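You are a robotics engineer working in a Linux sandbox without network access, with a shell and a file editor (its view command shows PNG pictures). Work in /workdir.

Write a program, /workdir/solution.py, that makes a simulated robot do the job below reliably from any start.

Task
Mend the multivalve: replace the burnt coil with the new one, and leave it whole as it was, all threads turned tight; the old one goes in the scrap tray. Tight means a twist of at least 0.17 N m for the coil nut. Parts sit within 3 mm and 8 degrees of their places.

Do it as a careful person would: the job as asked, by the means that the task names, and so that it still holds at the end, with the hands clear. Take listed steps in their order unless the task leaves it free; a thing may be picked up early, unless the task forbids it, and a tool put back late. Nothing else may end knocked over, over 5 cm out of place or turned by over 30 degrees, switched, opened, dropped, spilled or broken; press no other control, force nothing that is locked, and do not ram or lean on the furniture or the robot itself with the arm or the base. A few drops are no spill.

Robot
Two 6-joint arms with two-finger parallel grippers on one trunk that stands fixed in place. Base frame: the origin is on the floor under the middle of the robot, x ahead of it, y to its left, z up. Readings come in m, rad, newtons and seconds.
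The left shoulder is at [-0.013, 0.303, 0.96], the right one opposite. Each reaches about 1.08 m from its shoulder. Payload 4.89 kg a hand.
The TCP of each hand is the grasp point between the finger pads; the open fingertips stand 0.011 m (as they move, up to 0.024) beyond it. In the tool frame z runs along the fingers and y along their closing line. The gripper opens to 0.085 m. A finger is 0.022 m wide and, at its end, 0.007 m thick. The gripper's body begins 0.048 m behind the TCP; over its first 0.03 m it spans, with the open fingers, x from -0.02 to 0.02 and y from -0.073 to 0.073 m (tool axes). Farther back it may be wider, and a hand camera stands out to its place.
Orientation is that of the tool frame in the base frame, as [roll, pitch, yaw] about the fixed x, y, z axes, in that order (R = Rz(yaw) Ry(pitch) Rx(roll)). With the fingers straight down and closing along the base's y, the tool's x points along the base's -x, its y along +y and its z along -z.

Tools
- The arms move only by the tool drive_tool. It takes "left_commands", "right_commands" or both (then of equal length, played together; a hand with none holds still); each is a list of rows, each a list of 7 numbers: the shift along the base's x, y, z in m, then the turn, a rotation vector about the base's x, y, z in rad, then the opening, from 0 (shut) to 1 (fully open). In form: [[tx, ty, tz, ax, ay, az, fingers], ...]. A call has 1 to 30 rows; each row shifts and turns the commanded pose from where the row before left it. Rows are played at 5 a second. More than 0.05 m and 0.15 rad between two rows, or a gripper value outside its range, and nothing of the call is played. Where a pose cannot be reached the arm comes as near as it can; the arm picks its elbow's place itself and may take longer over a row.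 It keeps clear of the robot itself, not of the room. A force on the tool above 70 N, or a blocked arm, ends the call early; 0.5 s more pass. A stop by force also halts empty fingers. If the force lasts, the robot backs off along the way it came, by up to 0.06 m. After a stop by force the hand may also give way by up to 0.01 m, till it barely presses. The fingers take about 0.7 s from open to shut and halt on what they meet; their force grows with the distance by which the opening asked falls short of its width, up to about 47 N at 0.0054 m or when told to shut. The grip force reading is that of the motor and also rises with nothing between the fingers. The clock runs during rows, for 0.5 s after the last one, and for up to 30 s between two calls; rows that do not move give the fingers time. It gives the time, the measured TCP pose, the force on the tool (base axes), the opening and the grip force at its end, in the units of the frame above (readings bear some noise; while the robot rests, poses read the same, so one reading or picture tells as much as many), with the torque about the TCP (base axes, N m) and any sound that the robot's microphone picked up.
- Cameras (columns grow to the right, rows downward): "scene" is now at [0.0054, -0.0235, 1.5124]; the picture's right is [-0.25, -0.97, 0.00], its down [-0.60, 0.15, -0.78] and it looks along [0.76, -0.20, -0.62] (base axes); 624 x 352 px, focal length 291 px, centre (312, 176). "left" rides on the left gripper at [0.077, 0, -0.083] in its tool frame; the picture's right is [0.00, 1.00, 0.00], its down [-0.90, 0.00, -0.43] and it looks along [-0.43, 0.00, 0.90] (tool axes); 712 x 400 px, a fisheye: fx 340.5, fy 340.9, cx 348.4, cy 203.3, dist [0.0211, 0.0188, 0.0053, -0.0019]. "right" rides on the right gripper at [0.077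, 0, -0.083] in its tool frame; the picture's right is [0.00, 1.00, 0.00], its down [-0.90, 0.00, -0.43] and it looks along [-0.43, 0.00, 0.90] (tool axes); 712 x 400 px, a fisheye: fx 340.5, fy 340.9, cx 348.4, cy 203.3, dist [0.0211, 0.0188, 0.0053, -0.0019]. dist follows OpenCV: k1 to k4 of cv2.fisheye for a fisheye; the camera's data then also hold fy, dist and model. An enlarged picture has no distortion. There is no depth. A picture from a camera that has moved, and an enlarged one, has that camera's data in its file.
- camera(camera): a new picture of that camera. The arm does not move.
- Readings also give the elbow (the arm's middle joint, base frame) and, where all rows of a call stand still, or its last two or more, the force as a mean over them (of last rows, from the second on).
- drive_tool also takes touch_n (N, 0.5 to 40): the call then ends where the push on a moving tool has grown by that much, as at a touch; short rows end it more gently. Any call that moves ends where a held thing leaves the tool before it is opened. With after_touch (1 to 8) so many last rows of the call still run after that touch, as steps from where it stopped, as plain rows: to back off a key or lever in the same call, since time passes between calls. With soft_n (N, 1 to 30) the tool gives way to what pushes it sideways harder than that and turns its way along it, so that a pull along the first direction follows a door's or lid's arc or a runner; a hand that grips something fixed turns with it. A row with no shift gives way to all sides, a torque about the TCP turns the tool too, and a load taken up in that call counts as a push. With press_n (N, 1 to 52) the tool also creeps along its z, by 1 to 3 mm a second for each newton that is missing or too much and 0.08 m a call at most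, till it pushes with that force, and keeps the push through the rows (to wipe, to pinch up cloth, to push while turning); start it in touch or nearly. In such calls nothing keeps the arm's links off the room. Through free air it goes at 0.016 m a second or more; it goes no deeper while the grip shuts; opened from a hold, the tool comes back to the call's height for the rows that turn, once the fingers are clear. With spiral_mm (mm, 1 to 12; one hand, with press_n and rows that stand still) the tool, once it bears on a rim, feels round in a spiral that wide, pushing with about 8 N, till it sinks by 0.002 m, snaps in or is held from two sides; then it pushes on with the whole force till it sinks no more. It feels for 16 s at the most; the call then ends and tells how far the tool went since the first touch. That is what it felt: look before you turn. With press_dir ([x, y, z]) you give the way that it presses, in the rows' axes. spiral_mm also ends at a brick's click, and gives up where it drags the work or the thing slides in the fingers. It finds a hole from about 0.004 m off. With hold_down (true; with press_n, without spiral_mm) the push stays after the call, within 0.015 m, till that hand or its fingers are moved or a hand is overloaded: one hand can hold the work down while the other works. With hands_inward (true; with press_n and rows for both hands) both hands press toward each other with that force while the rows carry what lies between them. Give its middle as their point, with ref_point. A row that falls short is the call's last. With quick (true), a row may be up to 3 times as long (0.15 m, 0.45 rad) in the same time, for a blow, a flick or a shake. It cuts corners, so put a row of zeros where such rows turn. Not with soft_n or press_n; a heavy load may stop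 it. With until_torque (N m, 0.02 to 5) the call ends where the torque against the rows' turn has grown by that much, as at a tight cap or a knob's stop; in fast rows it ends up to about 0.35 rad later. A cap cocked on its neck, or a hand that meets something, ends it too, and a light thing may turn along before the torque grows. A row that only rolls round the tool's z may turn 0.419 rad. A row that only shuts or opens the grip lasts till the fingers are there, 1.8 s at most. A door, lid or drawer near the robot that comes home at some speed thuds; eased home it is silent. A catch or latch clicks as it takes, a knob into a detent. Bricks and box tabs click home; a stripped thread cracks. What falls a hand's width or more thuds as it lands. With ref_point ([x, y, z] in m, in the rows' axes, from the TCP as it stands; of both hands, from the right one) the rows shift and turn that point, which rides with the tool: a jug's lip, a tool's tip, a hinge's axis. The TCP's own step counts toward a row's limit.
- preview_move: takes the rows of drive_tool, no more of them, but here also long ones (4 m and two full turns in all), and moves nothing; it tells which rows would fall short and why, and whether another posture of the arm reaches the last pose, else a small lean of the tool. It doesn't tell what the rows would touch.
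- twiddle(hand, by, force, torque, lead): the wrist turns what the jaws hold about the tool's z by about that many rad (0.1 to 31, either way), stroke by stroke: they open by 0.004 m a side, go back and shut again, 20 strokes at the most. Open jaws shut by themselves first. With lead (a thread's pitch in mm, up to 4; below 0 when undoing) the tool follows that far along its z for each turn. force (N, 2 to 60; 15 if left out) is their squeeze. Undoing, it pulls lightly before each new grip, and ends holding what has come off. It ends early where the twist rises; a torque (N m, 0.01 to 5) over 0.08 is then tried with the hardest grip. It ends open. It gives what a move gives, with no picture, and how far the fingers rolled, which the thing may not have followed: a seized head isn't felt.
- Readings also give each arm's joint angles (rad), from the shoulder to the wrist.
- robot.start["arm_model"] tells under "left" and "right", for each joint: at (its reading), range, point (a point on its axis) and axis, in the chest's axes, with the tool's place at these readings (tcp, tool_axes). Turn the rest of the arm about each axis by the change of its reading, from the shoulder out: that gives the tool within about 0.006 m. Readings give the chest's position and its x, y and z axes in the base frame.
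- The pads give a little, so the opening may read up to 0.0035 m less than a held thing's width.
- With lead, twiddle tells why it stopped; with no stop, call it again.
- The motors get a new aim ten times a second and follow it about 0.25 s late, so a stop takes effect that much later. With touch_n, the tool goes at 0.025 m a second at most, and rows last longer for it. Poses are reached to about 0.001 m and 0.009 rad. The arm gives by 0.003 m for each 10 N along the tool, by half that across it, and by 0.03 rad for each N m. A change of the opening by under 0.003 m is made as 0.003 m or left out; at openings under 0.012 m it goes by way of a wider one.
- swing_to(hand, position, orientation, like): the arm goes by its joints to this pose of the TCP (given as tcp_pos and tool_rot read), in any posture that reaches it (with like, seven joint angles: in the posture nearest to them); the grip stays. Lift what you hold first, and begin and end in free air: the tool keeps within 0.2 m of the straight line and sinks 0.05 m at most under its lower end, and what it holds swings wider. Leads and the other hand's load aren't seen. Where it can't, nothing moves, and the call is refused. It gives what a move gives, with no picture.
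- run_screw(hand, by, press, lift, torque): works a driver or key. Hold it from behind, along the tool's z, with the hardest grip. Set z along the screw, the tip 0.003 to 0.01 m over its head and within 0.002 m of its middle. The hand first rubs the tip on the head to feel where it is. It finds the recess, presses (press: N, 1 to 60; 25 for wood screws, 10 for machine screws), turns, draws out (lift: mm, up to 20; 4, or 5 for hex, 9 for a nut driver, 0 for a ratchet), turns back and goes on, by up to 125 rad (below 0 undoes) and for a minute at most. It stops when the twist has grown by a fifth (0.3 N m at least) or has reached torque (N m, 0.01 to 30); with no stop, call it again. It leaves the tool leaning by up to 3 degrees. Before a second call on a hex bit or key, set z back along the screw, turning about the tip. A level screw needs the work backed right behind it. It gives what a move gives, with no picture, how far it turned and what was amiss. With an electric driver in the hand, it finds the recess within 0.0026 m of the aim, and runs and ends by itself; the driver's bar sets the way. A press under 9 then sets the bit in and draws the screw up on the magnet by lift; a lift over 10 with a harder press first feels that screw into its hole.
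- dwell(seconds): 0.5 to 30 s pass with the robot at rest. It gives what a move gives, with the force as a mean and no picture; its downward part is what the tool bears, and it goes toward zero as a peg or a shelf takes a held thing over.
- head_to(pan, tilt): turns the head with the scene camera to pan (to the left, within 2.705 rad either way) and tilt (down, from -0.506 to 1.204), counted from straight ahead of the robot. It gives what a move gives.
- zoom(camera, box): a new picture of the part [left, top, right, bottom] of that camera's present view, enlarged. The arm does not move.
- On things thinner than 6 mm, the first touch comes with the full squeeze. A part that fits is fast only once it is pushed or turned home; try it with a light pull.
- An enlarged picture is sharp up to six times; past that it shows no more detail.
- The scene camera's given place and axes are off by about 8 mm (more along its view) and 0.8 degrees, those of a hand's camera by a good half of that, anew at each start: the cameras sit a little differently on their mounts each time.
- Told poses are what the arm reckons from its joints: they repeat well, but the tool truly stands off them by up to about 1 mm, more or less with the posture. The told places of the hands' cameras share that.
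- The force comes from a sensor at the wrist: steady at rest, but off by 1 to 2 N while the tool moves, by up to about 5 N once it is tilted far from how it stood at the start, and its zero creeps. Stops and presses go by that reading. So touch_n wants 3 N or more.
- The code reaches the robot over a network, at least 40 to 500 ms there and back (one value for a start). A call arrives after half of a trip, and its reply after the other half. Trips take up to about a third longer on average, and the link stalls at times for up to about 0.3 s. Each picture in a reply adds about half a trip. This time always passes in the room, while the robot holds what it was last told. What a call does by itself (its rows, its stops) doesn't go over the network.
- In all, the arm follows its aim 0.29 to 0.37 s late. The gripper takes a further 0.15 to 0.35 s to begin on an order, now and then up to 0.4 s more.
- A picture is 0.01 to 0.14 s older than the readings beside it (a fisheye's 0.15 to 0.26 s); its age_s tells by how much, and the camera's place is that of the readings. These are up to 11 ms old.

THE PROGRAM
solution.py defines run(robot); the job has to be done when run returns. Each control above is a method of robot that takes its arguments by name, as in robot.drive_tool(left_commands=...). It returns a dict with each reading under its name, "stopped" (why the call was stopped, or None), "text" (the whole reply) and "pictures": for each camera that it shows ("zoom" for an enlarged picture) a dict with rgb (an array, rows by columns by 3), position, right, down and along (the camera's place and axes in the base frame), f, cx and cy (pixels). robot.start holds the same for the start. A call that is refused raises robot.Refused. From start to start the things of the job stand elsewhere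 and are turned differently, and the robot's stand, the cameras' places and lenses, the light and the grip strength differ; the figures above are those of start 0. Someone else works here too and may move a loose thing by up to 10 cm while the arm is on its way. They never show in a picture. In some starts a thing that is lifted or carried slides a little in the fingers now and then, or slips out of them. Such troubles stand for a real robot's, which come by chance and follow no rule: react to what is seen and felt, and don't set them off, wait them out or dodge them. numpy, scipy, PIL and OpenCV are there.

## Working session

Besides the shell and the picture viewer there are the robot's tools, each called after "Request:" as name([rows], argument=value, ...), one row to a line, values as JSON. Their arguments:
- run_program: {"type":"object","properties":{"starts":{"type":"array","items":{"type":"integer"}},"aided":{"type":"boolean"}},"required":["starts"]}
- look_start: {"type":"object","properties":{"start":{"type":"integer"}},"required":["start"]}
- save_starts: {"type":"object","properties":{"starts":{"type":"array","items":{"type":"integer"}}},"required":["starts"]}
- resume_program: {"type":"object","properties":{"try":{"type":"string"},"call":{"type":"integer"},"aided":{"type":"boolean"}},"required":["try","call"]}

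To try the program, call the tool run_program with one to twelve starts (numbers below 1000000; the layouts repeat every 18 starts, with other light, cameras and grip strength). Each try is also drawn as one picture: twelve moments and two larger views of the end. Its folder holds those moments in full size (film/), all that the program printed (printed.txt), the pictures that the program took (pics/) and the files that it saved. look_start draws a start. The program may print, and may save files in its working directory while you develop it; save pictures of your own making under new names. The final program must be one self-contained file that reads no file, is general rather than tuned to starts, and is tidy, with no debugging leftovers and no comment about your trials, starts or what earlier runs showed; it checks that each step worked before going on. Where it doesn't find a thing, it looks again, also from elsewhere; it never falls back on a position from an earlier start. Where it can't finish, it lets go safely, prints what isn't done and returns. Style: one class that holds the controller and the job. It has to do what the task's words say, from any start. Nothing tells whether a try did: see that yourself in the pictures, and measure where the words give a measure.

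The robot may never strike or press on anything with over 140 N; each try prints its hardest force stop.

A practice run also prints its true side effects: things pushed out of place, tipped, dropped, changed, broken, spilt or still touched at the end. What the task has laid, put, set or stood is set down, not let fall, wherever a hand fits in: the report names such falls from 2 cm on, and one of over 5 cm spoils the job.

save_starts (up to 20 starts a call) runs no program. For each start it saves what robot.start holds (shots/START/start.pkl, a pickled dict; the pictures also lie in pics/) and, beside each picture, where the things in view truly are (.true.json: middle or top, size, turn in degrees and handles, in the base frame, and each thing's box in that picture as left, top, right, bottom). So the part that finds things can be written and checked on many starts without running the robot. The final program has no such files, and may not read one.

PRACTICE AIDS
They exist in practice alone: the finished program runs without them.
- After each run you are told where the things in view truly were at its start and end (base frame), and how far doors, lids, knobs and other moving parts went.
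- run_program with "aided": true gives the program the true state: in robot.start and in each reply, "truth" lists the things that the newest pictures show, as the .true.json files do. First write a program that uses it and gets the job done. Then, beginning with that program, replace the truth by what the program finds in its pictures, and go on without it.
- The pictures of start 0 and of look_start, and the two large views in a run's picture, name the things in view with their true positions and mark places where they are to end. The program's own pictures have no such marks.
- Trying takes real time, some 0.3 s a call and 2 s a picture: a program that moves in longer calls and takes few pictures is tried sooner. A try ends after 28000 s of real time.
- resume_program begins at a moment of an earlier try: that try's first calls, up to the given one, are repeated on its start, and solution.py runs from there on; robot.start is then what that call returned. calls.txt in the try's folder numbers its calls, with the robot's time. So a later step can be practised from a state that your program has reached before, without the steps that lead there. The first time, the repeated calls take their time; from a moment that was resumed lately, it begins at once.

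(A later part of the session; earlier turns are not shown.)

```bash
cd /workdir; ls -R runs | head -50; cat runs/002_start0/printed.txt | head -30; cat runs/002_start0/calls.txt; for i in $(seq 0 17); do echo $i; python3 -c "
import json
seen={}
for c in ['scene','right','left']:
    d=json.load(open('shots/$i/pics/000_%s.true.json'%c))
    for t in (d if isinstance(d,list) else d['things']):
        seen[t['name']]=t
for t in seen.values(): print('  ',t)
"; done
```

```text
runs:
002_start0

runs/002_start0:
calls.txt
film
film.png
pics
printed.txt
solution.py

runs/002_start0/film:
00_0s.png
01_0s.png
02_0s.png
03_0s.png
04_0s.png
05_0s.png
06_0s.png
07_0s.png
08_0s.png
09_0s.png
10_0s.png
11_0s.png

runs/002_start0/pics:
000_left.json
000_left.png
000_right.json
000_right.png
000_scene.json
000_scene.png
001_zoom.json
001_zoom.png
002_zoom.json
002_zoom.png
003_zoom.json
003_zoom.png
dict_keys(['stopped', 'text', 'time', 'left_tcp_pos', 'left_tool_rot', 'left_contact_force', 'left_moment', 'left_grip_width', 'left_grasp_force', 'left_joint angles', 'left_elbow', 'right_tcp_pos', 'right_tool_rot', 'right_contact_force', 'right_moment', 'right_grip_width', 'right_grasp_force', 'right_joint angles', 'right_elbow', 'chest position', 'chest axes', 'head pan, tilt', 'truth', 'pictures', 'arm_model'])
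time: 0.0
left_tcp_pos: [0.4745, 0.0056, 1.1732]
left_tool_rot: [-3.141, 0.0, -3.141]
left_contact_force: [-0.5, 0.1, 0.0]
left_moment: [-0.02, -0.07, -0.01]
left_grip_width: 0.0852
left_grasp_force: 0.0
left_joint angles: [0.555, 0.19, 0.0, 1.285, 1.473, 1.571, 0.555]
left_elbow: [0.1239, 0.3719, 1.3771]
right_tcp_pos: [0.5272, -0.5203, 1.151]
right_tool_rot: [-3.141, 0.004, 3.138]
right_contact_force: [0.0, 0.0, 0.1]
right_moment: [0.0, -0.01, 0.0]
right_grip_width: 0.0852
right_grasp_force: 0.1
right_joint angles: [-0.496, -0.079, 0.0, 1.627, 1.55, 1.571, -0.494]
right_elbow: [0.0341, -0.398, 1.384]
chest position: [-0.0001, 0.0001, 0.96]
chest axes: [[1.0, -0.0001, 0.0], [0.0001, 1.0, 0.0], [0.0, 0.0, 1.0]]
head pan, tilt: [-0.251, 0.668]
[{'name': 'coil', 'centre': [0.827, -0.485, 0.777], 'size': [0.032, 0.03, 0.03], 'yaw': -51.0, 'tilt': 0, 'foot_top_z': [0.762, 0.792]}, {'name': 'housing lid', 'centre': [0.81, -0.322, 0.864], 'size': [0.116, 0.116, 0.08], 'yaw': -87.0, 'tilt': 0, 'foot_top_z': [0.824, 0.904]}, {'name': 'burnt coil', 'centre': [0.809, -0.305, 0.845], 'size': [0.032, 0.03, 0.03], 'yaw': -87.0, 'tilt': 0, 'foot_top_z': [0.83, 0.86]}, {'name': 'scrap', 'top': [0.89, -0.127, 0.766], 'size': [0.104, 0.084], 'yaw': -84.0}]
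{'left': {'at': [0.55449, 0.18972, 0.00017, 1.28369, 1.47376, 1.5701, 0.55484], 'range': [[-2.96706, 2.96706], [-1.65806, 1.95477], [0.0, 0.0], [0.03491, 2.86234], [-1.15192, 4.76475], [-2.96706, 2.96706], [-3.05433, 3.05433]], 'point': [[0.06, 0.42, 0.0], [-0.0126, 0.3027, 0.0], [-0.0126, 0.3027, 0.0], [0.1245, 0.3719, 0.4174], [0.4562, 0.1665, 0.4555], [0.3893, 0.0585, 0.4555], [0.4743, 0.0058, 0.3555]], 'axis': [[0.0, 0.0, -1.0], [0.5265, 0.8502, 0.0], [0.0, 0.0, 0.0], [0.5265, 0.8502, 0.0], [-0.5265, -0.8502, 0.0], [0.8502, -0.5265, 0.0003], [0.0001, 0.0007, 1.0]], 'slides': [False, False, False, False, False, False, False], 'tcp': [0.4743, 0.0057, 0.2134], 'tool_axes': [[-1.0, -0.0004, 0.0001], [-0.0004, 1.0, -0.0007], [-0.0001, -0.0007, -1.0]]}, 'right': {'at': [-0.4962, -0.07924, 0.0, 1.6263, 1.54968, 1.5701, -0.4934], 'range': [[-2.96706, 2.96706], [-1.65806, 1.95477], [0.0, 0.0], [0.03491, 2.86234], [-1.15192, 4.76475], [-2.96706, 2.96706], [-3.05433, 3.05433]], 'point': [[0.06, -0.42, 0.0], [0.1257, -0.2986, 0.0], [0.1257, -0.2986, 0.0], [0.0337, -0.3978, 0.4237], [0.3783, -0.5844, 0.433], [0.4388, -0.4727, 0.433], [0.527, -0.5204, 0.3333]], 'axis': [[0.0, 0.0, 1.0], [0.4761, 0.8794, 0.0], [0.0, 0.0, 0.0], [0.4761, 0.8794, 0.0], [-0.4761, -0.8794, 0.0], [-0.8794, 0.4761, -0.0027], [0.0026, -0.0007, -1.0]], 'slides': [False, False, False, False, False, False, False], 'tcp': [0.5274, -0.5205, 0.1912], 'tool_axes': [[-1.0, 0.0029, -0.0027], [0.0029, 1.0, -0.0007], [0.0026, -0.0007, -1.0]]}}
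3.52 times; it has an f, cx and cy of its own
{'position': array([ 0.0054, -0.0235,  1.5124]), 'right': array([-0.2489, -0.9685,  0.    ]), 'down': array([-0.6002,  0.1543, -0.7848]), 'along': array([ 0.7601, -0.1954, -0.6197]), 'f': 1023.6, 'cx': 336.6, 'cy': 373.1, 'age_s': 0.117} (352, 624, 3)
1 0.1 s zoom
2 0.1 s zoom
3 0.2 s zoom
0
   {'name': 'coil', 'centre': [0.827, -0.485, 0.777], 'size': [0.032, 0.03, 0.03], 'yaw': -51.0, 'tilt': 0, 'foot_top_z': [0.762, 0.792], 'box': [105, 276, 126, 300]}
   {'name': 'housing lid', 'centre': [0.81, -0.322, 0.864], 'size': [0.116, 0.116, 0.08], 'yaw': -87.0, 'tilt': 0, 'foot_top_z': [0.824, 0.904], 'box': [121, 276, 163, 330]}
   {'name': 'burnt coil', 'centre': [0.809, -0.305, 0.845], 'size': [0.032, 0.03, 0.03], 'yaw': -87.0, 'tilt': 0, 'foot_top_z': [0.83, 0.86]}
   {'name': 'scrap', 'top': [0.89, -0.127, 0.766], 'size': [0.104, 0.084], 'yaw': -84.0}
1
   {'name': 'coil', 'centre': [0.888, 0.186, 0.778], 'size': [0.032, 0.03, 0.03], 'yaw': -142.0, 'tilt': 0, 'foot_top_z': [0.763, 0.793]}
   {'name': 'sealing collar', 'centre': [0.778, 0.364, 0.866], 'size': [0.029, 0.028, 0.009], 'yaw': -42.0, 'tilt': 0, 'foot_top_z': [0.861, 0.87], 'box': [283, 317, 302, 331]}
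   {'name': 'coil nut', 'centre': [0.778, 0.364, 0.877], 'size': [0.025, 0.025, 0.012], 'yaw': -141.0, 'tilt': 0, 'foot_top_z': [0.871, 0.883], 'box': [282, 322, 301, 339]}
   {'name': 'housing lid', 'centre': [0.79, 0.353, 0.865], 'size': [0.116, 0.116, 0.08], 'yaw': -42.0, 'tilt': 0, 'foot_top_z': [0.825, 0.905], 'box': [244, 285, 326, 366]}
   {'name': 'burnt coil', 'centre': [0.778, 0.364, 0.846], 'size': [0.032, 0.03, 0.03], 'yaw': -42.0, 'tilt': 0, 'foot_top_z': [0.831, 0.861], 'box': [283, 303, 306, 327]}
   {'name': 'scrap', 'top': [0.708, 0.546, 0.767], 'size': [0.104, 0.084], 'yaw': -39.0}
   {'name': 'next turn key', 'centre': [0.464, 0.561, 0.79], 'handles': [[0.464, 0.561, 0.793]], 'moves': 'slides', 'axis': [0.0, 0.0, -1.0], 'now': -0.0, 'shut_open': [0.0, 0.003], 'box': [413, 79, 460, 127]}
   {'name': 'back turn key', 'centre': [0.43, 0.592, 0.79], 'handles': [[0.43, 0.592, 0.793]], 'moves': 'slides', 'axis': [0.0, 0.0, -1.0], 'now': -0.0, 'shut_open': [0.0, 0.003], 'box': [442, 59, 479, 98]}
   {'name': 'turn call box', 'centre': [0.451, 0.573, 0.775], 'size': [0.1, 0.08, 0.024], 'yaw': -42.0, 'tilt': 0, 'foot_top_z': [0.763, 0.787], 'box': [396, 43, 492, 139]}
   {'name': 'duster', 'centre': [0.607, 0.41, 0.775], 'corners': [[0.624, 0.345, 0.767], [0.678, 0.428, 0.775], [0.568, 0.47, 0.773], [0.54, 0.389, 0.787]], 'top_z': 0.796, 'own_corners': [[0.596, 0.475, 0.766], [0.587, 0.469, 0.772], [0.568, 0.47, 0.773], [0.593, 0.475, 0.784]], 'lies_open': 0.29, 'box': [280, 155, 368, 241]}
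2
   {'name': 'coil', 'centre': [1.018, 0.132, 0.771], 'size': [0.032, 0.03, 0.03], 'yaw': 167.0, 'tilt': 0, 'foot_top_z': [0.756, 0.786], 'box': [250, 358, 269, 378]}
   {'name': 'sealing collar', 'centre': [0.864, 0.213, 0.858], 'size': [0.029, 0.028, 0.009], 'yaw': -51.0, 'tilt': 0, 'foot_top_z': [0.854, 0.863], 'box': [271, 351, 288, 361]}
   {'name': 'coil nut', 'centre': [0.864, 0.213, 0.869], 'size': [0.025, 0.025, 0.012], 'yaw': -51.0, 'tilt': 0, 'foot_top_z': [0.863, 0.875], 'box': [271, 356, 287, 371]}
   {'name': 'housing lid', 'centre': [0.874, 0.2, 0.858], 'size': [0.116, 0.116, 0.08], 'yaw': -51.0, 'tilt': 0, 'foot_top_z': [0.818, 0.898], 'box': [235, 322, 309, 390]}
   {'name': 'burnt coil', 'centre': [0.864, 0.213, 0.839], 'size': [0.032, 0.03, 0.03], 'yaw': -51.0, 'tilt': 0, 'foot_top_z': [0.824, 0.854], 'box': [270, 339, 292, 359]}
   {'name': 'scrap', 'top': [0.823, 0.404, 0.76], 'size': [0.104, 0.084], 'yaw': -48.0}
   {'name': 'next turn key', 'centre': [0.585, 0.457, 0.783], 'handles': [[0.585, 0.457, 0.785]], 'moves': 'slides', 'axis': [0.0, 0.0, -1.0], 'now': -0.0, 'shut_open': [0.0, 0.003], 'box': [410, 182, 446, 217]}
   {'name': 'back turn key', 'centre': [0.556, 0.493, 0.783], 'handles': [[0.556, 0.493, 0.785]], 'moves': 'slides', 'axis': [0.0, 0.0, -1.0], 'now': -0.0, 'shut_open': [0.0, 0.003], 'box': [439, 166, 467, 197]}
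   {'name': 'turn call box', 'centre': [0.574, 0.471, 0.768], 'size': [0.1, 0.08, 0.024], 'yaw': -51.0, 'tilt': 0, 'foot_top_z': [0.756, 0.78], 'box': [396, 151, 474, 226]}
3
   {'name': 'coil', 'centre': [0.945, -0.419, 0.784], 'size': [0.032, 0.03, 0.03], 'yaw': 60.0, 'tilt': 0, 'foot_top_z': [0.769, 0.799], 'box': [134, 344, 148, 359]}
   {'name': 'sealing collar', 'centre': [0.81, -0.289, 0.872], 'size': [0.029, 0.028, 0.009], 'yaw': -84.0, 'tilt': 0, 'foot_top_z': [0.867, 0.876]}
   {'name': 'coil nut', 'centre': [0.81, -0.289, 0.883], 'size': [0.025, 0.025, 0.012], 'yaw': 98.0, 'tilt': 0, 'foot_top_z': [0.877, 0.889]}
   {'name': 'housing lid', 'centre': [0.811, -0.306, 0.872], 'size': [0.116, 0.116, 0.08], 'yaw': -84.0, 'tilt': 0, 'foot_top_z': [0.832, 0.912], 'box': [107, 305, 176, 371]}
   {'name': 'burnt coil', 'centre': [0.81, -0.289, 0.852], 'size': [0.032, 0.03, 0.03], 'yaw': -84.0, 'tilt': 0, 'foot_top_z': [0.837, 0.867], 'box': [148, 329, 167, 349]}
   {'name': 'scrap', 'top': [0.88, -0.107, 0.773], 'size': [0.104, 0.084], 'yaw': -81.0}
   {'name': 'next turn key', 'centre': [0.709, 0.067, 0.796], 'handles': [[0.709, 0.067, 0.799]], 'moves': 'slides', 'axis': [0.0, 0.0, -1.0], 'now': -0.0, 'shut_open': [0.0, 0.003], 'box': [365, 273, 398, 298]}
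   {'name': 'back turn key', 'centre': [0.704, 0.113, 0.796], 'handles': [[0.704, 0.113, 0.799]], 'moves': 'slides', 'axis': [0.0, 0.0, -1.0], 'now': -0.0, 'shut_open': [0.0, 0.003], 'box': [401, 271, 422, 296]}
   {'name': 'turn call box', 'centre': [0.707, 0.085, 0.781], 'size': [0.1, 0.08, 0.024], 'yaw': -84.0, 'tilt': 0, 'foot_top_z': [0.769, 0.793], 'box': [357, 252, 427, 305]}
   {'name': 'duster', 'centre': [0.713, -0.141, 0.781], 'corners': [[0.682, -0.201, 0.774], [0.778, -0.175, 0.781], [0.725, -0.071, 0.779], [0.65, -0.112, 0.793]], 'top_z': 0.802, 'own_corners': [[0.749, -0.086, 0.772], [0.738, -0.083, 0.778], [0.725, -0.071, 0.779], [0.746, -0.083, 0.79]], 'lies_open': 0.29, 'box': [204, 243, 292, 314]}
4
   {'name': 'coil', 'centre': [1.044, 0.145, 0.766], 'size': [0.032, 0.03, 0.03], 'yaw': 101.0, 'tilt': 0, 'foot_top_z': [0.751, 0.781]}
   {'name': 'sealing collar', 'centre': [0.805, 0.268, 0.853], 'size': [0.029, 0.028, 0.009], 'yaw': -46.0, 'tilt': 0, 'foot_top_z': [0.849, 0.858]}
   {'name': 'coil nut', 'centre': [0.805, 0.268, 0.865], 'size': [0.025, 0.025, 0.012], 'yaw': 93.0, 'tilt': 0, 'foot_top_z': [0.859, 0.871], 'box': [224, 345, 236, 361]}
   {'name': 'housing lid', 'centre': [0.816, 0.256, 0.853], 'size': [0.116, 0.116, 0.08], 'yaw': -46.0, 'tilt': 0, 'foot_top_z': [0.813, 0.893], 'box': [210, 312, 266, 387]}
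   {'name': 'burnt coil', 'centre': [0.805, 0.268, 0.834], 'size': [0.032, 0.03, 0.03], 'yaw': -46.0, 'tilt': 0, 'foot_top_z': [0.819, 0.849], 'box': [230, 326, 244, 351]}
   {'name': 'scrap', 'top': [0.75, 0.455, 0.755], 'size': [0.104, 0.084], 'yaw': -43.0}
   {'name': 'next turn key', 'centre': [0.508, 0.49, 0.778], 'handles': [[0.508, 0.49, 0.78]], 'moves': 'slides', 'axis': [0.0, 0.0, -1.0], 'now': -0.0, 'shut_open': [0.0, 0.003], 'box': [350, 122, 397, 167]}
   {'name': 'back turn key', 'centre': [0.476, 0.523, 0.778], 'handles': [[0.476, 0.523, 0.78]], 'moves': 'slides', 'axis': [0.0, 0.0, -1.0], 'now': -0.0, 'shut_open': [0.0, 0.003], 'box': [381, 101, 418, 139]}
   {'name': 'turn call box', 'centre': [0.496, 0.503, 0.763], 'size': [0.1, 0.08, 0.024], 'yaw': -46.0, 'tilt': 0, 'foot_top_z': [0.751, 0.775], 'box': [335, 86, 430, 179]}
   {'name': 'coin', 'centre': [0.339, 0.63, 0.756], 'size': [0.023, 0.023, 0.002], 'yaw': -136.0, 'tilt': 0, 'foot_top_z': [0.755, 0.757], 'box': [472, 8, 493, 28]}
   {'name': 'bulb kit box', 'centre': [0.626, 0.642, 0.786], 'size': [0.09, 0.05, 0.07], 'yaw': -41.0, 'tilt': 0, 'foot_top_z': [0.751, 0.821], 'box': [437, 187, 516, 271]}
   {'name': 'duster', 'centre': [0.638, 0.327, 0.762], 'corners': [[0.649, 0.261, 0.755], [0.71, 0.339, 0.762], [0.605, 0.39, 0.76], [0.57, 0.312, 0.775]], 'top_z': 0.783, 'own_corners': [[0.633, 0.393, 0.754], [0.623, 0.388, 0.759], [0.605, 0.39, 0.76], [0.629, 0.393, 0.772]], 'lies_open': 0.29, 'box': [219, 188, 305, 271]}
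   {'name': 'oil filter box', 'centre': [0.529, 0.728, 0.801], 'size': [0.08, 0.08, 0.1], 'yaw': -52.0, 'tilt': 0, 'foot_top_z': [0.751, 0.851], 'box': [496, 119, 596, 223]}
   {'name': 'coin dish', 'centre': [0.357, 0.647, 0.76], 'size': [0.12, 0.117, 0.018], 'yaw': -136.0, 'tilt': 0, 'foot_top_z': [0.751, 0.769], 'box': [447, -20, 546, 84]}
5
   {'name': 'coil', 'centre': [0.85, 0.163, 0.784], 'size': [0.032, 0.03, 0.03], 'yaw': 40.0, 'tilt': 0, 'foot_top_z': [0.769, 0.799], 'box': [148, 286, 169, 310]}
   {'name': 'sealing collar', 'centre': [0.753, 0.386, 0.872], 'size': [0.029, 0.028, 0.009], 'yaw': -48.0, 'tilt': 0, 'foot_top_z': [0.867, 0.876], 'box': [233, 287, 254, 303]}
   {'name': 'coil nut', 'centre': [0.753, 0.386, 0.884], 'size': [0.025, 0.025, 0.012], 'yaw': 99.0, 'tilt': 0, 'foot_top_z': [0.878, 0.89], 'box': [232, 292, 252, 311]}
   {'name': 'housing lid', 'centre': [0.765, 0.373, 0.871], 'size': [0.116, 0.116, 0.08], 'yaw': -48.0, 'tilt': 0, 'foot_top_z': [0.831, 0.911], 'box': [212, 255, 281, 342]}
   {'name': 'burnt coil', 'centre': [0.753, 0.386, 0.852], 'size': [0.032, 0.03, 0.03], 'yaw': -48.0, 'tilt': 0, 'foot_top_z': [0.837, 0.867], 'box': [234, 274, 260, 299]}
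   {'name': 'scrap', 'top': [0.705, 0.575, 0.773], 'size': [0.104, 0.084], 'yaw': -45.0}
   {'name': 'next turn key', 'centre': [0.465, 0.617, 0.796], 'handles': [[0.465, 0.617, 0.799]], 'moves': 'slides', 'axis': [0.0, 0.0, -1.0], 'now': -0.0, 'shut_open': [0.0, 0.003], 'box': [386, 61, 433, 107]}
   {'name': 'back turn key', 'centre': [0.434, 0.652, 0.796], 'handles': [[0.434, 0.652, 0.799]], 'moves': 'slides', 'axis': [0.0, 0.0, -1.0], 'now': -0.0, 'shut_open': [0.0, 0.003], 'box': [417, 42, 453, 81]}
   {'name': 'turn call box', 'centre': [0.453, 0.631, 0.781], 'size': [0.1, 0.08, 0.024], 'yaw': -48.0, 'tilt': 0, 'foot_top_z': [0.769, 0.793], 'box': [371, 27, 465, 121]}
   {'name': 'duster', 'centre': [0.589, 0.45, 0.781], 'corners': [[0.598, 0.384, 0.773], [0.661, 0.46, 0.781], [0.558, 0.515, 0.779], [0.52, 0.437, 0.793]], 'top_z': 0.802, 'own_corners': [[0.586, 0.516, 0.772], [0.576, 0.512, 0.778], [0.558, 0.515, 0.779], [0.582, 0.517, 0.79]], 'lies_open': 0.29, 'box': [242, 123, 333, 215]}
   {'name': 'bulb kit box', 'centre': [0.588, 0.765, 0.814], 'size': [0.09, 0.05, 0.07], 'yaw': -135.0, 'tilt': 90, 'foot_top_z': [0.769, 0.859], 'box': [467, 141, 545, 218]}
   {'name': 'scrap tray', 'centre': [0.705, 0.575, 0.782], 'size': [0.11, 0.09, 0.025], 'yaw': -45.0, 'tilt': 0, 'foot_top_z': [0.769, 0.794], 'box': [327, 197, 415, 277]}
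6
   {'name': 'coil', 'centre': [0.941, 0.068, 0.768], 'size': [0.032, 0.03, 0.03], 'yaw': -112.0, 'tilt': 0, 'foot_top_z': [0.753, 0.783]}
   {'name': 'sealing collar', 'centre': [0.881, 0.292, 0.855], 'size': [0.029, 0.028, 0.009], 'yaw': -41.0, 'tilt': 0, 'foot_top_z': [0.851, 0.86], 'box': [274, 376, 291, 386]}
   {'name': 'coil nut', 'centre': [0.881, 0.292, 0.867], 'size': [0.025, 0.025, 0.012], 'yaw': 68.0, 'tilt': 0, 'foot_top_z': [0.861, 0.873], 'box': [274, 382, 290, 395]}
   {'name': 'housing lid', 'centre': [0.894, 0.281, 0.855], 'size': [0.116, 0.116, 0.08], 'yaw': -41.0, 'tilt': 0, 'foot_top_z': [0.815, 0.895], 'box': [240, 348, 312, 413]}
< truncated lines 137-190 >
...  {'name': 'scrap', 'top': [0.695, 0.521, 0.768], 'size': [0.104, 0.084], 'yaw': -44.0}
   {'name': 'back turn key', 'centre': [0.424, 0.593, 0.791], 'handles': [[0.424, 0.593, 0.794]], 'moves': 'slides', 'axis': [0.0, 0.0, -1.0], 'now': -0.0, 'shut_open': [0.0, 0.003], 'box': [329, 69, 365, 103]}
   {'name': 'next turn key', 'centre': [0.455, 0.56, 0.791], 'handles': [[0.455, 0.56, 0.794]], 'moves': 'slides', 'axis': [0.0, 0.0, -1.0], 'now': -0.0, 'shut_open': [0.0, 0.003], 'box': [302, 87, 344, 129]}
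   {'name': 'turn call box', 'centre': [0.443, 0.573, 0.776], 'size': [0.1, 0.08, 0.024], 'yaw': -47.0, 'tilt': 0, 'foot_top_z': [0.764, 0.788], 'box': [289, 56, 377, 141]}
   {'name': 'bulb kit box', 'centre': [0.575, 0.709, 0.799], 'size': [0.09, 0.05, 0.07], 'yaw': -42.0, 'tilt': 0, 'foot_top_z': [0.764, 0.834], 'box': [390, 151, 464, 231]}
   {'name': 'oil filter box', 'centre': [0.479, 0.798, 0.814], 'size': [0.08, 0.08, 0.1], 'yaw': -53.0, 'tilt': 0, 'foot_top_z': [0.764, 0.864], 'box': [445, 86, 542, 181]}
   {'name': 'coin', 'centre': [0.331, 0.723, 0.769], 'size': [0.024, 0.024, 0.002], 'yaw': -137.0, 'tilt': 0, 'foot_top_z': [0.768, 0.771], 'box': [429, 13, 448, 32]}
11
   {'name': 'coil', 'centre': [0.886, 0.262, 0.766], 'size': [0.032, 0.03, 0.03], 'yaw': -129.0, 'tilt': 0, 'foot_top_z': [0.751, 0.781], 'box': [233, 350, 251, 369]}
   {'name': 'sealing collar', 'centre': [0.702, 0.38, 0.854], 'size': [0.029, 0.028, 0.009], 'yaw': -48.0, 'tilt': 0, 'foot_top_z': [0.849, 0.858], 'box': [266, 330, 284, 344]}
   {'name': 'coil nut', 'centre': [0.702, 0.38, 0.864], 'size': [0.025, 0.025, 0.012], 'yaw': -48.0, 'tilt': 0, 'foot_top_z': [0.858, 0.87], 'box': [266, 336, 282, 351]}
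   {'name': 'housing lid', 'centre': [0.713, 0.367, 0.854], 'size': [0.116, 0.116, 0.08], 'yaw': -48.0, 'tilt': 0, 'foot_top_z': [0.814, 0.894], 'box': [230, 300, 307, 374]}
   {'name': 'burnt coil', 'centre': [0.702, 0.38, 0.834], 'size': [0.032, 0.03, 0.03], 'yaw': -48.0, 'tilt': 0, 'foot_top_z': [0.819, 0.849], 'box': [265, 317, 288, 338]}
   {'name': 'scrap', 'top': [0.654, 0.569, 0.755], 'size': [0.104, 0.084], 'yaw': -45.0}
   {'name': 'next turn key', 'centre': [0.415, 0.613, 0.778], 'handles': [[0.415, 0.613, 0.781]], 'moves': 'slides', 'axis': [0.0, 0.0, -1.0], 'now': -0.0, 'shut_open': [0.0, 0.003], 'box': [404, 138, 445, 178]}
   {'name': 'back turn key', 'centre': [0.384, 0.647, 0.778], 'handles': [[0.384, 0.647, 0.781]], 'moves': 'slides', 'axis': [0.0, 0.0, -1.0], 'now': -0.0, 'shut_open': [0.0, 0.003], 'box': [433, 121, 465, 155]}
   {'name': 'turn call box', 'centre': [0.403, 0.626, 0.763], 'size': [0.1, 0.08, 0.024], 'yaw': -48.0, 'tilt': 0, 'foot_top_z': [0.751, 0.775], 'box': [390, 104, 474, 187]}
   {'name': 'duster', 'centre': [0.538, 0.445, 0.763], 'corners': [[0.547, 0.379, 0.756], [0.61, 0.454, 0.763], [0.507, 0.51, 0.761], [0.469, 0.432, 0.775]], 'top_z': 0.784, 'own_corners': [[0.535, 0.511, 0.754], [0.525, 0.507, 0.76], [0.507, 0.51, 0.761], [0.532, 0.512, 0.772]], 'lies_open': 0.29, 'box': [272, 190, 353, 267]}
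12
   {'name': 'coil', 'centre': [0.796, 0.08, 0.768], 'size': [0.032, 0.03, 0.03], 'yaw': 165.0, 'tilt': 0, 'foot_top_z': [0.753, 0.783], 'box': [147, 273, 172, 300]}
   {'name': 'sealing collar', 'centre': [0.858, 0.231, 0.856], 'size': [0.029, 0.028, 0.009], 'yaw': -49.0, 'tilt': 0, 'foot_top_z': [0.851, 0.86], 'box': [224, 350, 243, 363]}
   {'name': 'coil nut', 'centre': [0.858, 0.231, 0.867], 'size': [0.025, 0.025, 0.012], 'yaw': -119.0, 'tilt': 0, 'foot_top_z': [0.861, 0.873], 'box': [220, 355, 240, 372]}
   {'name': 'housing lid', 'centre': [0.87, 0.219, 0.856], 'size': [0.116, 0.116, 0.08], 'yaw': -49.0, 'tilt': 0, 'foot_top_z': [0.816, 0.896], 'box': [206, 320, 270, 397]}
   {'name': 'burnt coil', 'centre': [0.858, 0.231, 0.836], 'size': [0.032, 0.03, 0.03], 'yaw': -49.0, 'tilt': 0, 'foot_top_z': [0.821, 0.851], 'box': [223, 334, 249, 361]}
   {'name': 'scrap', 'top': [0.813, 0.421, 0.757], 'size': [0.104, 0.084], 'yaw': -46.0}
   {'name': 'next turn key', 'centre': [0.574, 0.468, 0.78], 'handles': [[0.574, 0.468, 0.783]], 'moves': 'slides', 'axis': [0.0, 0.0, -1.0], 'now': -0.0, 'shut_open': [0.0, 0.003], 'box': [371, 139, 419, 184]}
   {'name': 'back turn key', 'centre': [0.544, 0.503, 0.78], 'handles': [[0.544, 0.503, 0.783]], 'moves': 'slides', 'axis': [0.0, 0.0, -1.0], 'now': -0.0, 'shut_open': [0.0, 0.003], 'box': [405, 119, 443, 159]}
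   {'name': 'turn call box', 'centre': [0.562, 0.481, 0.765], 'size': [0.1, 0.08, 0.024], 'yaw': -49.0, 'tilt': 0, 'foot_top_z': [0.753, 0.777], 'box': [356, 101, 453, 196]}
   {'name': 'coin', 'centre': [0.456, 0.635, 0.759], 'size': [0.024, 0.024, 0.002], 'yaw': -139.0, 'tilt': 0, 'foot_top_z': [0.757, 0.76], 'box': [513, 63, 532, 84]}
   {'name': 'duster', 'centre': [0.695, 0.299, 0.765], 'corners': [[0.703, 0.232, 0.758], [0.768, 0.307, 0.765], [0.665, 0.364, 0.763], [0.626, 0.287, 0.777]], 'top_z': 0.786, 'own_corners': [[0.693, 0.365, 0.756], [0.683, 0.361, 0.762], [0.665, 0.364, 0.763], [0.69, 0.365, 0.774]], 'lies_open': 0.29, 'box': [227, 197, 317, 282]}
   {'name': 'coin dish', 'centre': [0.431, 0.633, 0.763], 'size': [0.12, 0.117, 0.018], 'yaw': -139.0, 'tilt': 0, 'foot_top_z': [0.753, 0.772], 'box': [476, -1, 573, 107]}
   {'name': 'bulb kit box', 'centre': [0.699, 0.613, 0.788], 'size': [0.09, 0.05, 0.07], 'yaw': -44.0, 'tilt': 0, 'foot_top_z': [0.753, 0.823], 'box': [450, 207, 532, 293]}
   {'name': 'oil filter box', 'centre': [0.606, 0.705, 0.803], 'size': [0.08, 0.08, 0.1], 'yaw': -55.0, 'tilt': 0, 'foot_top_z': [0.753, 0.853], 'box': [516, 143, 612, 251]}
13
   {'name': 'coil', 'centre': [0.927, -0.363, 0.767], 'size': [0.032, 0.03, 0.03], 'yaw': -161.0, 'tilt': 0, 'foot_top_z': [0.752, 0.782]}
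   {'name': 'sealing collar', 'centre': [0.8, -0.299, 0.855], 'size': [0.029, 0.028, 0.009], 'yaw': -87.0, 'tilt': 0, 'foot_top_z': [0.85, 0.859]}
   {'name': 'coil nut', 'centre': [0.8, -0.299, 0.867], 'size': [0.025, 0.025, 0.012], 'yaw': 54.0, 'tilt': 0, 'foot_top_z': [0.861, 0.873]}
   {'name': 'housing lid', 'centre': [0.801, -0.316, 0.854], 'size': [0.116, 0.116, 0.08], 'yaw': -87.0, 'tilt': 0, 'foot_top_z': [0.814, 0.894], 'box': [119, 274, 181, 341]}
   {'name': 'burnt coil', 'centre': [0.8, -0.299, 0.835], 'size': [0.032, 0.03, 0.03], 'yaw': -87.0, 'tilt': 0, 'foot_top_z': [0.82, 0.85]}
   {'name': 'scrap', 'top': [0.88, -0.121, 0.756], 'size': [0.104, 0.084], 'yaw': -84.0}
   {'name': 'next turn key', 'centre': [0.719, 0.062, 0.779], 'handles': [[0.719, 0.062, 0.782]], 'moves': 'slides', 'axis': [0.0, 0.0, -1.0], 'now': -0.0, 'shut_open': [0.0, 0.003], 'box': [366, 248, 394, 272]}
   {'name': 'back turn key', 'centre': [0.716, 0.108, 0.779], 'handles': [[0.716, 0.108, 0.782]], 'moves': 'slides', 'axis': [0.0, 0.0, -1.0], 'now': -0.0, 'shut_open': [0.0, 0.003], 'box': [399, 248, 417, 271]}
14
   {'name': 'coil', 'centre': [0.913, 0.142, 0.784], 'size': [0.032, 0.03, 0.03], 'yaw': -142.0, 'tilt': 0, 'foot_top_z': [0.769, 0.799]}
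   {'name': 'sealing collar', 'centre': [0.865, 0.309, 0.871], 'size': [0.029, 0.028, 0.009], 'yaw': -40.0, 'tilt': 0, 'foot_top_z': [0.867, 0.876], 'box': [219, 365, 239, 380]}
   {'name': 'coil nut', 'centre': [0.865, 0.309, 0.882], 'size': [0.025, 0.025, 0.012], 'yaw': -40.0, 'tilt': 0, 'foot_top_z': [0.876, 0.888], 'box': [218, 370, 238, 386]}
   {'name': 'housing lid', 'centre': [0.878, 0.298, 0.871], 'size': [0.116, 0.116, 0.08], 'yaw': -40.0, 'tilt': 0, 'foot_top_z': [0.831, 0.911], 'box': [190, 333, 268, 411]}
   {'name': 'burnt coil', 'centre': [0.865, 0.309, 0.852], 'size': [0.032, 0.03, 0.03], 'yaw': -40.0, 'tilt': 0, 'foot_top_z': [0.837, 0.867], 'box': [219, 350, 245, 374]}
   {'name': 'scrap', 'top': [0.789, 0.488, 0.773], 'size': [0.104, 0.084], 'yaw': -37.0}
   {'name': 'back turn key', 'centre': [0.51, 0.525, 0.796], 'handles': [[0.51, 0.525, 0.798]], 'moves': 'slides', 'axis': [0.0, 0.0, -1.0], 'now': -0.0, 'shut_open': [0.0, 0.003], 'box': [351, 112, 392, 152]}
   {'name': 'next turn key', 'centre': [0.546, 0.496, 0.796], 'handles': [[0.546, 0.496, 0.798]], 'moves': 'slides', 'axis': [0.0, 0.0, -1.0], 'now': -0.0, 'shut_open': [0.0, 0.003], 'box': [323, 137, 371, 184]}
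   {'name': 'turn call box', 'centre': [0.532, 0.507, 0.781], 'size': [0.1, 0.08, 0.024], 'yaw': -40.0, 'tilt': 0, 'foot_top_z': [0.769, 0.793], 'box': [308, 97, 406, 194]}
   {'name': 'bulb kit box', 'centre': [0.646, 0.66, 0.814], 'size': [0.09, 0.05, 0.07], 'yaw': 54.0, 'tilt': 90, 'foot_top_z': [0.769, 0.859], 'box': [432, 196, 512, 278]}
   {'name': 'coin', 'centre': [0.362, 0.616, 0.774], 'size': [0.023, 0.023, 0.002], 'yaw': -130.0, 'tilt': 0, 'foot_top_z': [0.773, 0.775], 'box': [438, 0, 459, 21]}
   {'name': 'oil filter box', 'centre': [0.539, 0.735, 0.819], 'size': [0.08, 0.08, 0.1], 'yaw': -46.0, 'tilt': 0, 'foot_top_z': [0.769, 0.869], 'box': [483, 111, 593, 225]}
   {'name': 'coin dish', 'centre': [0.378, 0.635, 0.778], 'size': [0.12, 0.117, 0.018], 'yaw': -130.0, 'tilt': 0, 'foot_top_z': [0.769, 0.787], 'box': [413, -31, 521, 80]}
   {'name': 'duster', 'centre': [0.692, 0.348, 0.781], 'corners': [[0.712, 0.284, 0.773], [0.763, 0.369, 0.781], [0.652, 0.408, 0.778], [0.627, 0.326, 0.793]], 'top_z': 0.802, 'own_corners': [[0.68, 0.413, 0.772], [0.671, 0.408, 0.777], [0.652, 0.408, 0.778], [0.677, 0.413, 0.79]], 'lies_open': 0.29, 'box': [207, 216, 291, 295]}
15
   {'name': 'coil', 'centre': [0.969, 0.049, 0.779], 'size': [0.032, 0.03, 0.03], 'yaw': 120.0, 'tilt': 0, 'foot_top_z': [0.764, 0.794], 'box': [147, 295, 168, 316]}
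   {'name': 'housing lid', 'centre': [0.827, 0.223, 0.866], 'size': [0.116, 0.116, 0.08], 'yaw': -50.0, 'tilt': 0, 'foot_top_z': [0.826, 0.906], 'box': [159, 242, 235, 313]}
   {'name': 'burnt coil', 'centre': [0.816, 0.236, 0.847], 'size': [0.032, 0.03, 0.03], 'yaw': -50.0, 'tilt': 0, 'foot_top_z': [0.832, 0.862], 'box': [195, 260, 214, 278]}
   {'name': 'scrap', 'top': [0.775, 0.426, 0.768], 'size': [0.104, 0.084], 'yaw': -47.0}
   {'name': 'next turn key', 'centre': [0.537, 0.479, 0.791], 'handles': [[0.537, 0.479, 0.794]], 'moves': 'slides', 'axis': [0.0, 0.0, -1.0], 'now': -0.0, 'shut_open': [0.0, 0.003], 'box': [332, 73, 374, 113]}
   {'name': 'back turn key', 'centre': [0.507, 0.514, 0.791], 'handles': [[0.507, 0.514, 0.794]], 'moves': 'slides', 'axis': [0.0, 0.0, -1.0], 'now': -0.0, 'shut_open': [0.0, 0.003], 'box': [361, 56, 395, 89]}
   {'name': 'turn call box', 'centre': [0.525, 0.492, 0.776], 'size': [0.1, 0.08, 0.024], 'yaw': -50.0, 'tilt': 0, 'foot_top_z': [0.764, 0.788], 'box': [319, 42, 406, 125]}
   {'name': 'bulb kit box', 'centre': [0.665, 0.621, 0.799], 'size': [0.09, 0.05, 0.07], 'yaw': -45.0, 'tilt': 0, 'foot_top_z': [0.764, 0.834], 'box': [408, 142, 482, 218]}
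   {'name': 'oil filter box', 'centre': [0.575, 0.715, 0.814], 'size': [0.08, 0.08, 0.1], 'yaw': -56.0, 'tilt': 0, 'foot_top_z': [0.764, 0.864], 'box': [467, 84, 560, 175]}
16
   {'name': 'coil', 'centre': [0.921, 0.105, 0.782], 'size': [0.032, 0.03, 0.03], 'yaw': 49.0, 'tilt': 0, 'foot_top_z': [0.767, 0.797]}
   {'name': 'sealing collar', 'centre': [0.83, 0.306, 0.87], 'size': [0.029, 0.028, 0.009], 'yaw': -40.0, 'tilt': 0, 'foot_top_z': [0.865, 0.874], 'box': [275, 334, 294, 347]}
   {'name': 'coil nut', 'centre': [0.83, 0.306, 0.882], 'size': [0.025, 0.025, 0.012], 'yaw': 46.0, 'tilt': 0, 'foot_top_z': [0.876, 0.888], 'box': [274, 339, 292, 355]}
   {'name': 'housing lid', 'centre': [0.843, 0.295, 0.87], 'size': [0.116, 0.116, 0.08], 'yaw': -40.0, 'tilt': 0, 'foot_top_z': [0.83, 0.91], 'box': [238, 304, 318, 380]}
   {'name': 'burnt coil', 'centre': [0.83, 0.306, 0.85], 'size': [0.032, 0.03, 0.03], 'yaw': -40.0, 'tilt': 0, 'foot_top_z': [0.835, 0.865], 'box': [275, 320, 297, 342]}
   {'name': 'scrap', 'top': [0.755, 0.486, 0.771], 'size': [0.104, 0.084], 'yaw': -37.0}
   {'name': 'next turn key', 'centre': [0.512, 0.494, 0.794], 'handles': [[0.512, 0.494, 0.797]], 'moves': 'slides', 'axis': [0.0, 0.0, -1.0], 'now': -0.0, 'shut_open': [0.0, 0.003], 'box': [391, 109, 434, 151]}
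   {'name': 'back turn key', 'centre': [0.477, 0.524, 0.794], 'handles': [[0.477, 0.524, 0.797]], 'moves': 'slides', 'axis': [0.0, 0.0, -1.0], 'now': -0.0, 'shut_open': [0.0, 0.003], 'box': [418, 87, 454, 123]}
   {'name': 'turn call box', 'centre': [0.498, 0.506, 0.779], 'size': [0.1, 0.08, 0.024], 'yaw': -40.0, 'tilt': 0, 'foot_top_z': [0.767, 0.791], 'box': [374, 73, 465, 164]}
   {'name': 'duster', 'centre': [0.658, 0.347, 0.779], 'corners': [[0.677, 0.282, 0.772], [0.729, 0.367, 0.779], [0.618, 0.406, 0.777], [0.592, 0.324, 0.791]], 'top_z': 0.8, 'own_corners': [[0.646, 0.412, 0.77], [0.637, 0.406, 0.776], [0.618, 0.406, 0.777], [0.643, 0.412, 0.788]], 'lies_open': 0.29, 'box': [268, 184, 350, 262]}
   {'name': 'bulb kit box', 'centre': [0.612, 0.658, 0.802], 'size': [0.09, 0.05, 0.07], 'yaw': -35.0, 'tilt': 0, 'foot_top_z': [0.767, 0.837], 'box': [476, 161, 551, 242]}
17
   {'name': 'coil', 'centre': [0.656, 0.215, 0.783], 'size': [0.032, 0.03, 0.03], 'yaw': 178.0, 'tilt': 0, 'foot_top_z': [0.768, 0.798], 'box': [215, 268, 236, 293]}
   {'name': 'sealing collar', 'centre': [0.708, 0.347, 0.87], 'size': [0.029, 0.028, 0.009], 'yaw': -52.0, 'tilt': 0, 'foot_top_z': [0.866, 0.875], 'box': [284, 334, 304, 346]}
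   {'name': 'coil nut', 'centre': [0.708, 0.347, 0.881], 'size': [0.025, 0.025, 0.012], 'yaw': -52.0, 'tilt': 0, 'foot_top_z': [0.875, 0.887], 'box': [284, 338, 302, 354]}
   {'name': 'housing lid', 'centre': [0.719, 0.334, 0.87], 'size': [0.116, 0.116, 0.08], 'yaw': -52.0, 'tilt': 0, 'foot_top_z': [0.83, 0.91], 'box': [246, 301, 325, 378]}
   {'name': 'burnt coil', 'centre': [0.708, 0.347, 0.851], 'size': [0.032, 0.03, 0.03], 'yaw': -52.0, 'tilt': 0, 'foot_top_z': [0.836, 0.866], 'box': [285, 319, 307, 340]}
   {'name': 'scrap', 'top': [0.671, 0.539, 0.772], 'size': [0.104, 0.084], 'yaw': -49.0}
   {'name': 'next turn key', 'centre': [0.435, 0.596, 0.795], 'handles': [[0.435, 0.596, 0.797]], 'moves': 'slides', 'axis': [0.0, 0.0, -1.0], 'now': -0.0, 'shut_open': [0.0, 0.003], 'box': [442, 142, 482, 182]}
   {'name': 'back turn key', 'centre': [0.406, 0.632, 0.795], 'handles': [[0.406, 0.632, 0.797]], 'moves': 'slides', 'axis': [0.0, 0.0, -1.0], 'now': -0.0, 'shut_open': [0.0, 0.003], 'box': [474, 126, 503, 161]}
   {'name': 'turn call box', 'centre': [0.423, 0.61, 0.78], 'size': [0.1, 0.08, 0.024], 'yaw': -52.0, 'tilt': 0, 'foot_top_z': [0.768, 0.792], 'box': [427, 108, 510, 192]}
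   {'name': 'duster', 'centre': [0.548, 0.422, 0.779], 'corners': [[0.553, 0.355, 0.772], [0.621, 0.427, 0.78], [0.521, 0.488, 0.777], [0.479, 0.413, 0.792]], 'top_z': 0.801, 'own_corners': [[0.549, 0.488, 0.771], [0.539, 0.484, 0.776], [0.521, 0.488, 0.777], [0.546, 0.489, 0.789]], 'lies_open': 0.29, 'box': [297, 188, 385, 268]}
```

View /workdir/runs/002_start0/pics/001_zoom.png

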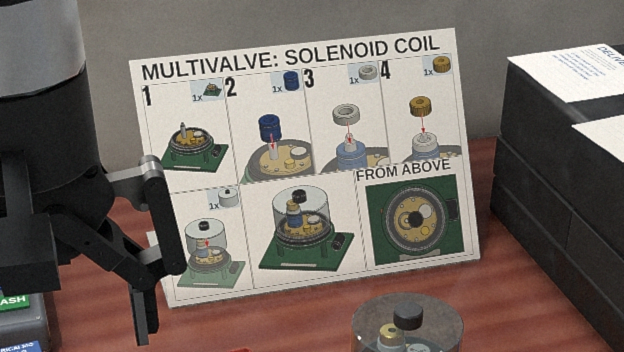

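View /workdir/runs/002_start0/pics/002_zoom.png

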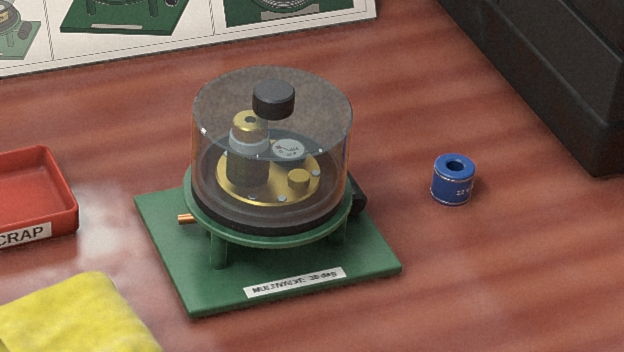

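View /workdir/runs/002_start0/pics/003_zoom.png

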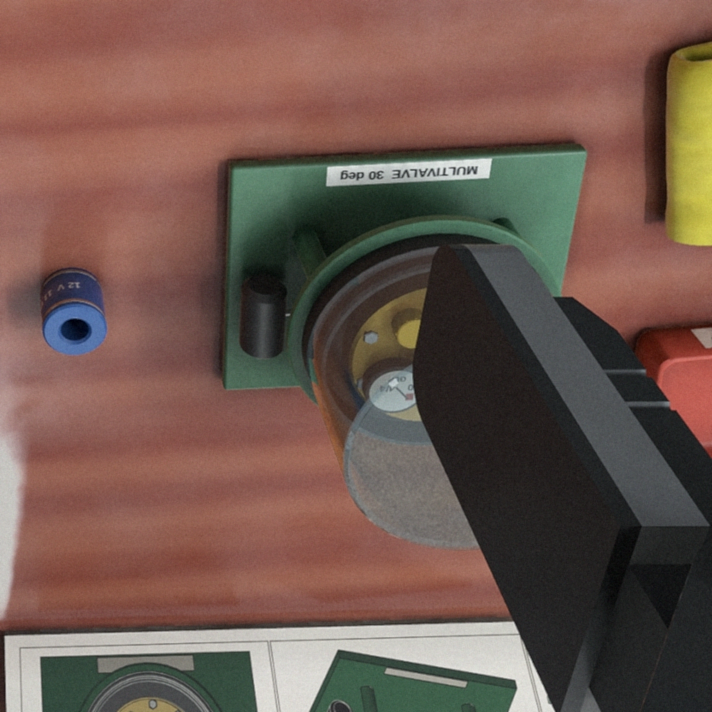

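View /workdir/runs/002_start0/film.png

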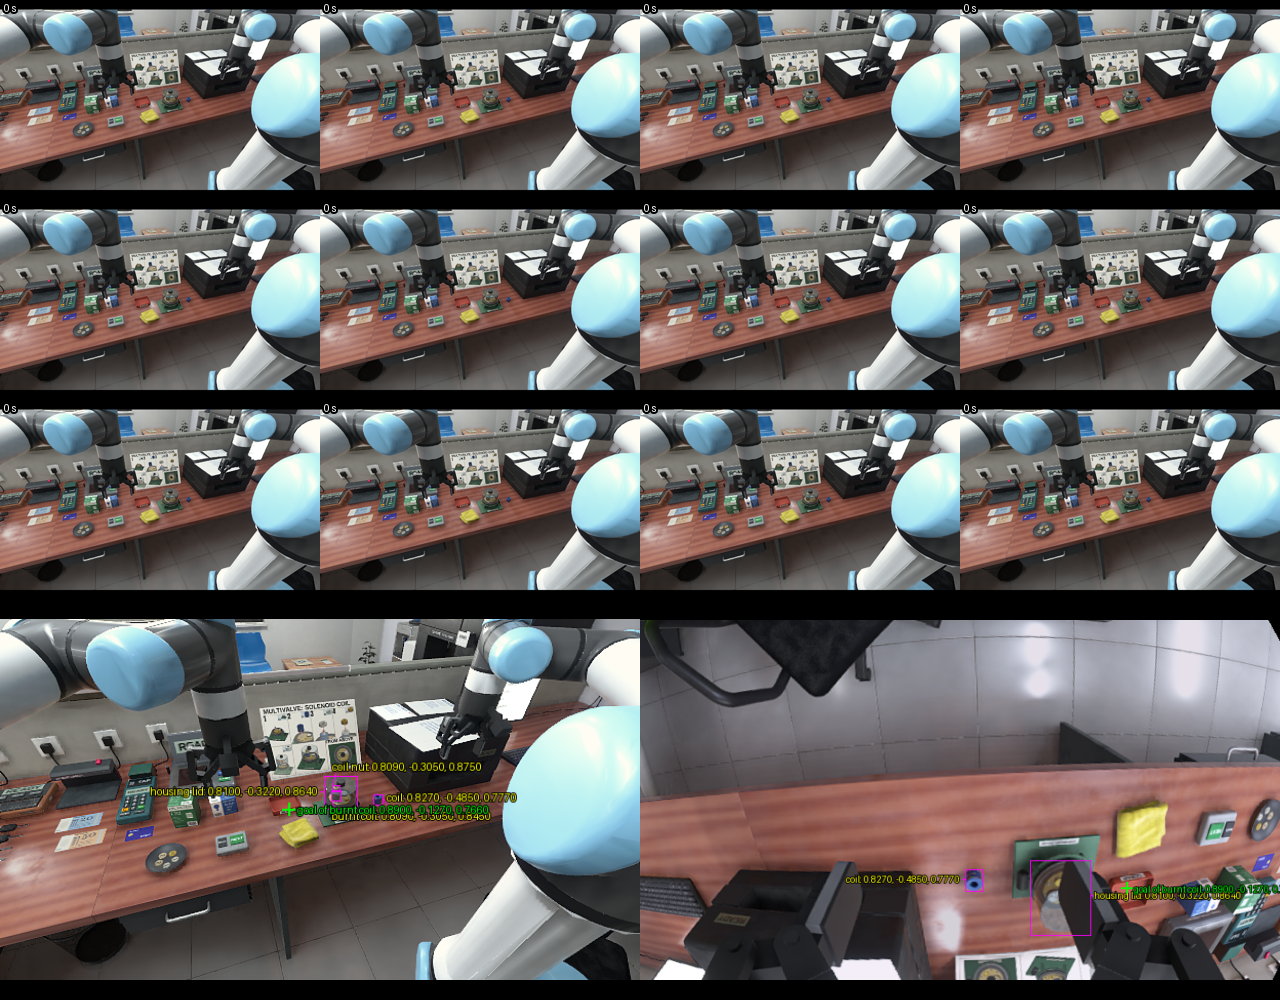

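```bash
cd /workdir; mkdir -p dev; cat > dev/mont.py <<'EOF'
import sys
from PIL import Image, ImageDraw
def mont(files, out, cols=3, scale=1.0, labels=None):
    ims=[Image.open(f).convert('RGB') if isinstance(f,str) else f for f in files]
    ims=[i.resize((int(i.width*scale),int(i.height*scale)),Image.LANCZOS) for i in ims]
    w=max(i.width for i in ims); h=max(i.height for i in ims)
    rows=(len(ims)+cols-1)//cols
    M=Image.new('RGB',(w*cols,h*rows))
    for k,i in enumerate(ims):
        M.paste(i,((k%cols)*w,(k//cols)*h))
        lab=labels[k] if labels else (files[k][-34:] if isinstance(files[k],str) else str(k))
        d=ImageDraw.Draw(M); d.rectangle([(k%cols)*w,(k//cols)*h,(k%cols)*w+6*len(lab)+4,(k//cols)*h+12],fill=(0,0,0)); d.text(((k%cols)*w+2,(k//cols)*h),lab,fill=(255,255,0))
    M.save(out)
if __name__=='__main__':
    mont(sys.argv[4:],sys.argv[1],int(sys.argv[2]),float(sys.argv[3]))
EOF
python3 dev/mont.py dev/a.png 3 1 $(for i in 0 1 2 3 4 5 6 7 8; do echo shots/$i/pics/000_scene.png; done)
python3 dev/mont.py dev/b.png 3 1 $(for i in 9 10 11 12 13 14 15 16 17; do echo shots/$i/pics/000_scene.png; done)
python3 - <<'EOF'
import pickle, json, numpy as np
for i in range(18):
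    s=pickle.load(open(f'shots/{i}/start.pkl','rb'))
    seen={}
    for c in ['scene','right','left']:
        for t in json.load(open(f'shots/{i}/pics/000_{c}.true.json')):
            seen[t['name']]=t
    L=seen['housing lid']; C=seen['coil']; S=seen['scrap']
    a=np.radians(L['yaw']); R=np.array([[np.cos(a),np.sin(a)],[-np.sin(a),np.cos(a)]])
    loc=lambda p: np.round(R@(np.array(p[:2])-L['centre'][:2]),3)
    print(i,'lid',L['centre'],L['yaw'],'coil',C['centre'],C['tilt'],loc(C['centre']),'scrap',loc(S['top']),'post',loc(seen['burnt coil']['centre']),'L',s['left_tcp_pos'],'R',s['right_tcp_pos'],s['head pan, tilt'], (round(seen['coil nut']['centre'][2]-seen['burnt coil']['centre'][2],4), seen['coil nut']['yaw']-L['yaw']) if 'coil nut' in seen else None)
EOF
```

```text
Traceback (most recent call last):
  File "<stdin>", line 7, in <module>
TypeError: string indices must be integers, not 'str'
```

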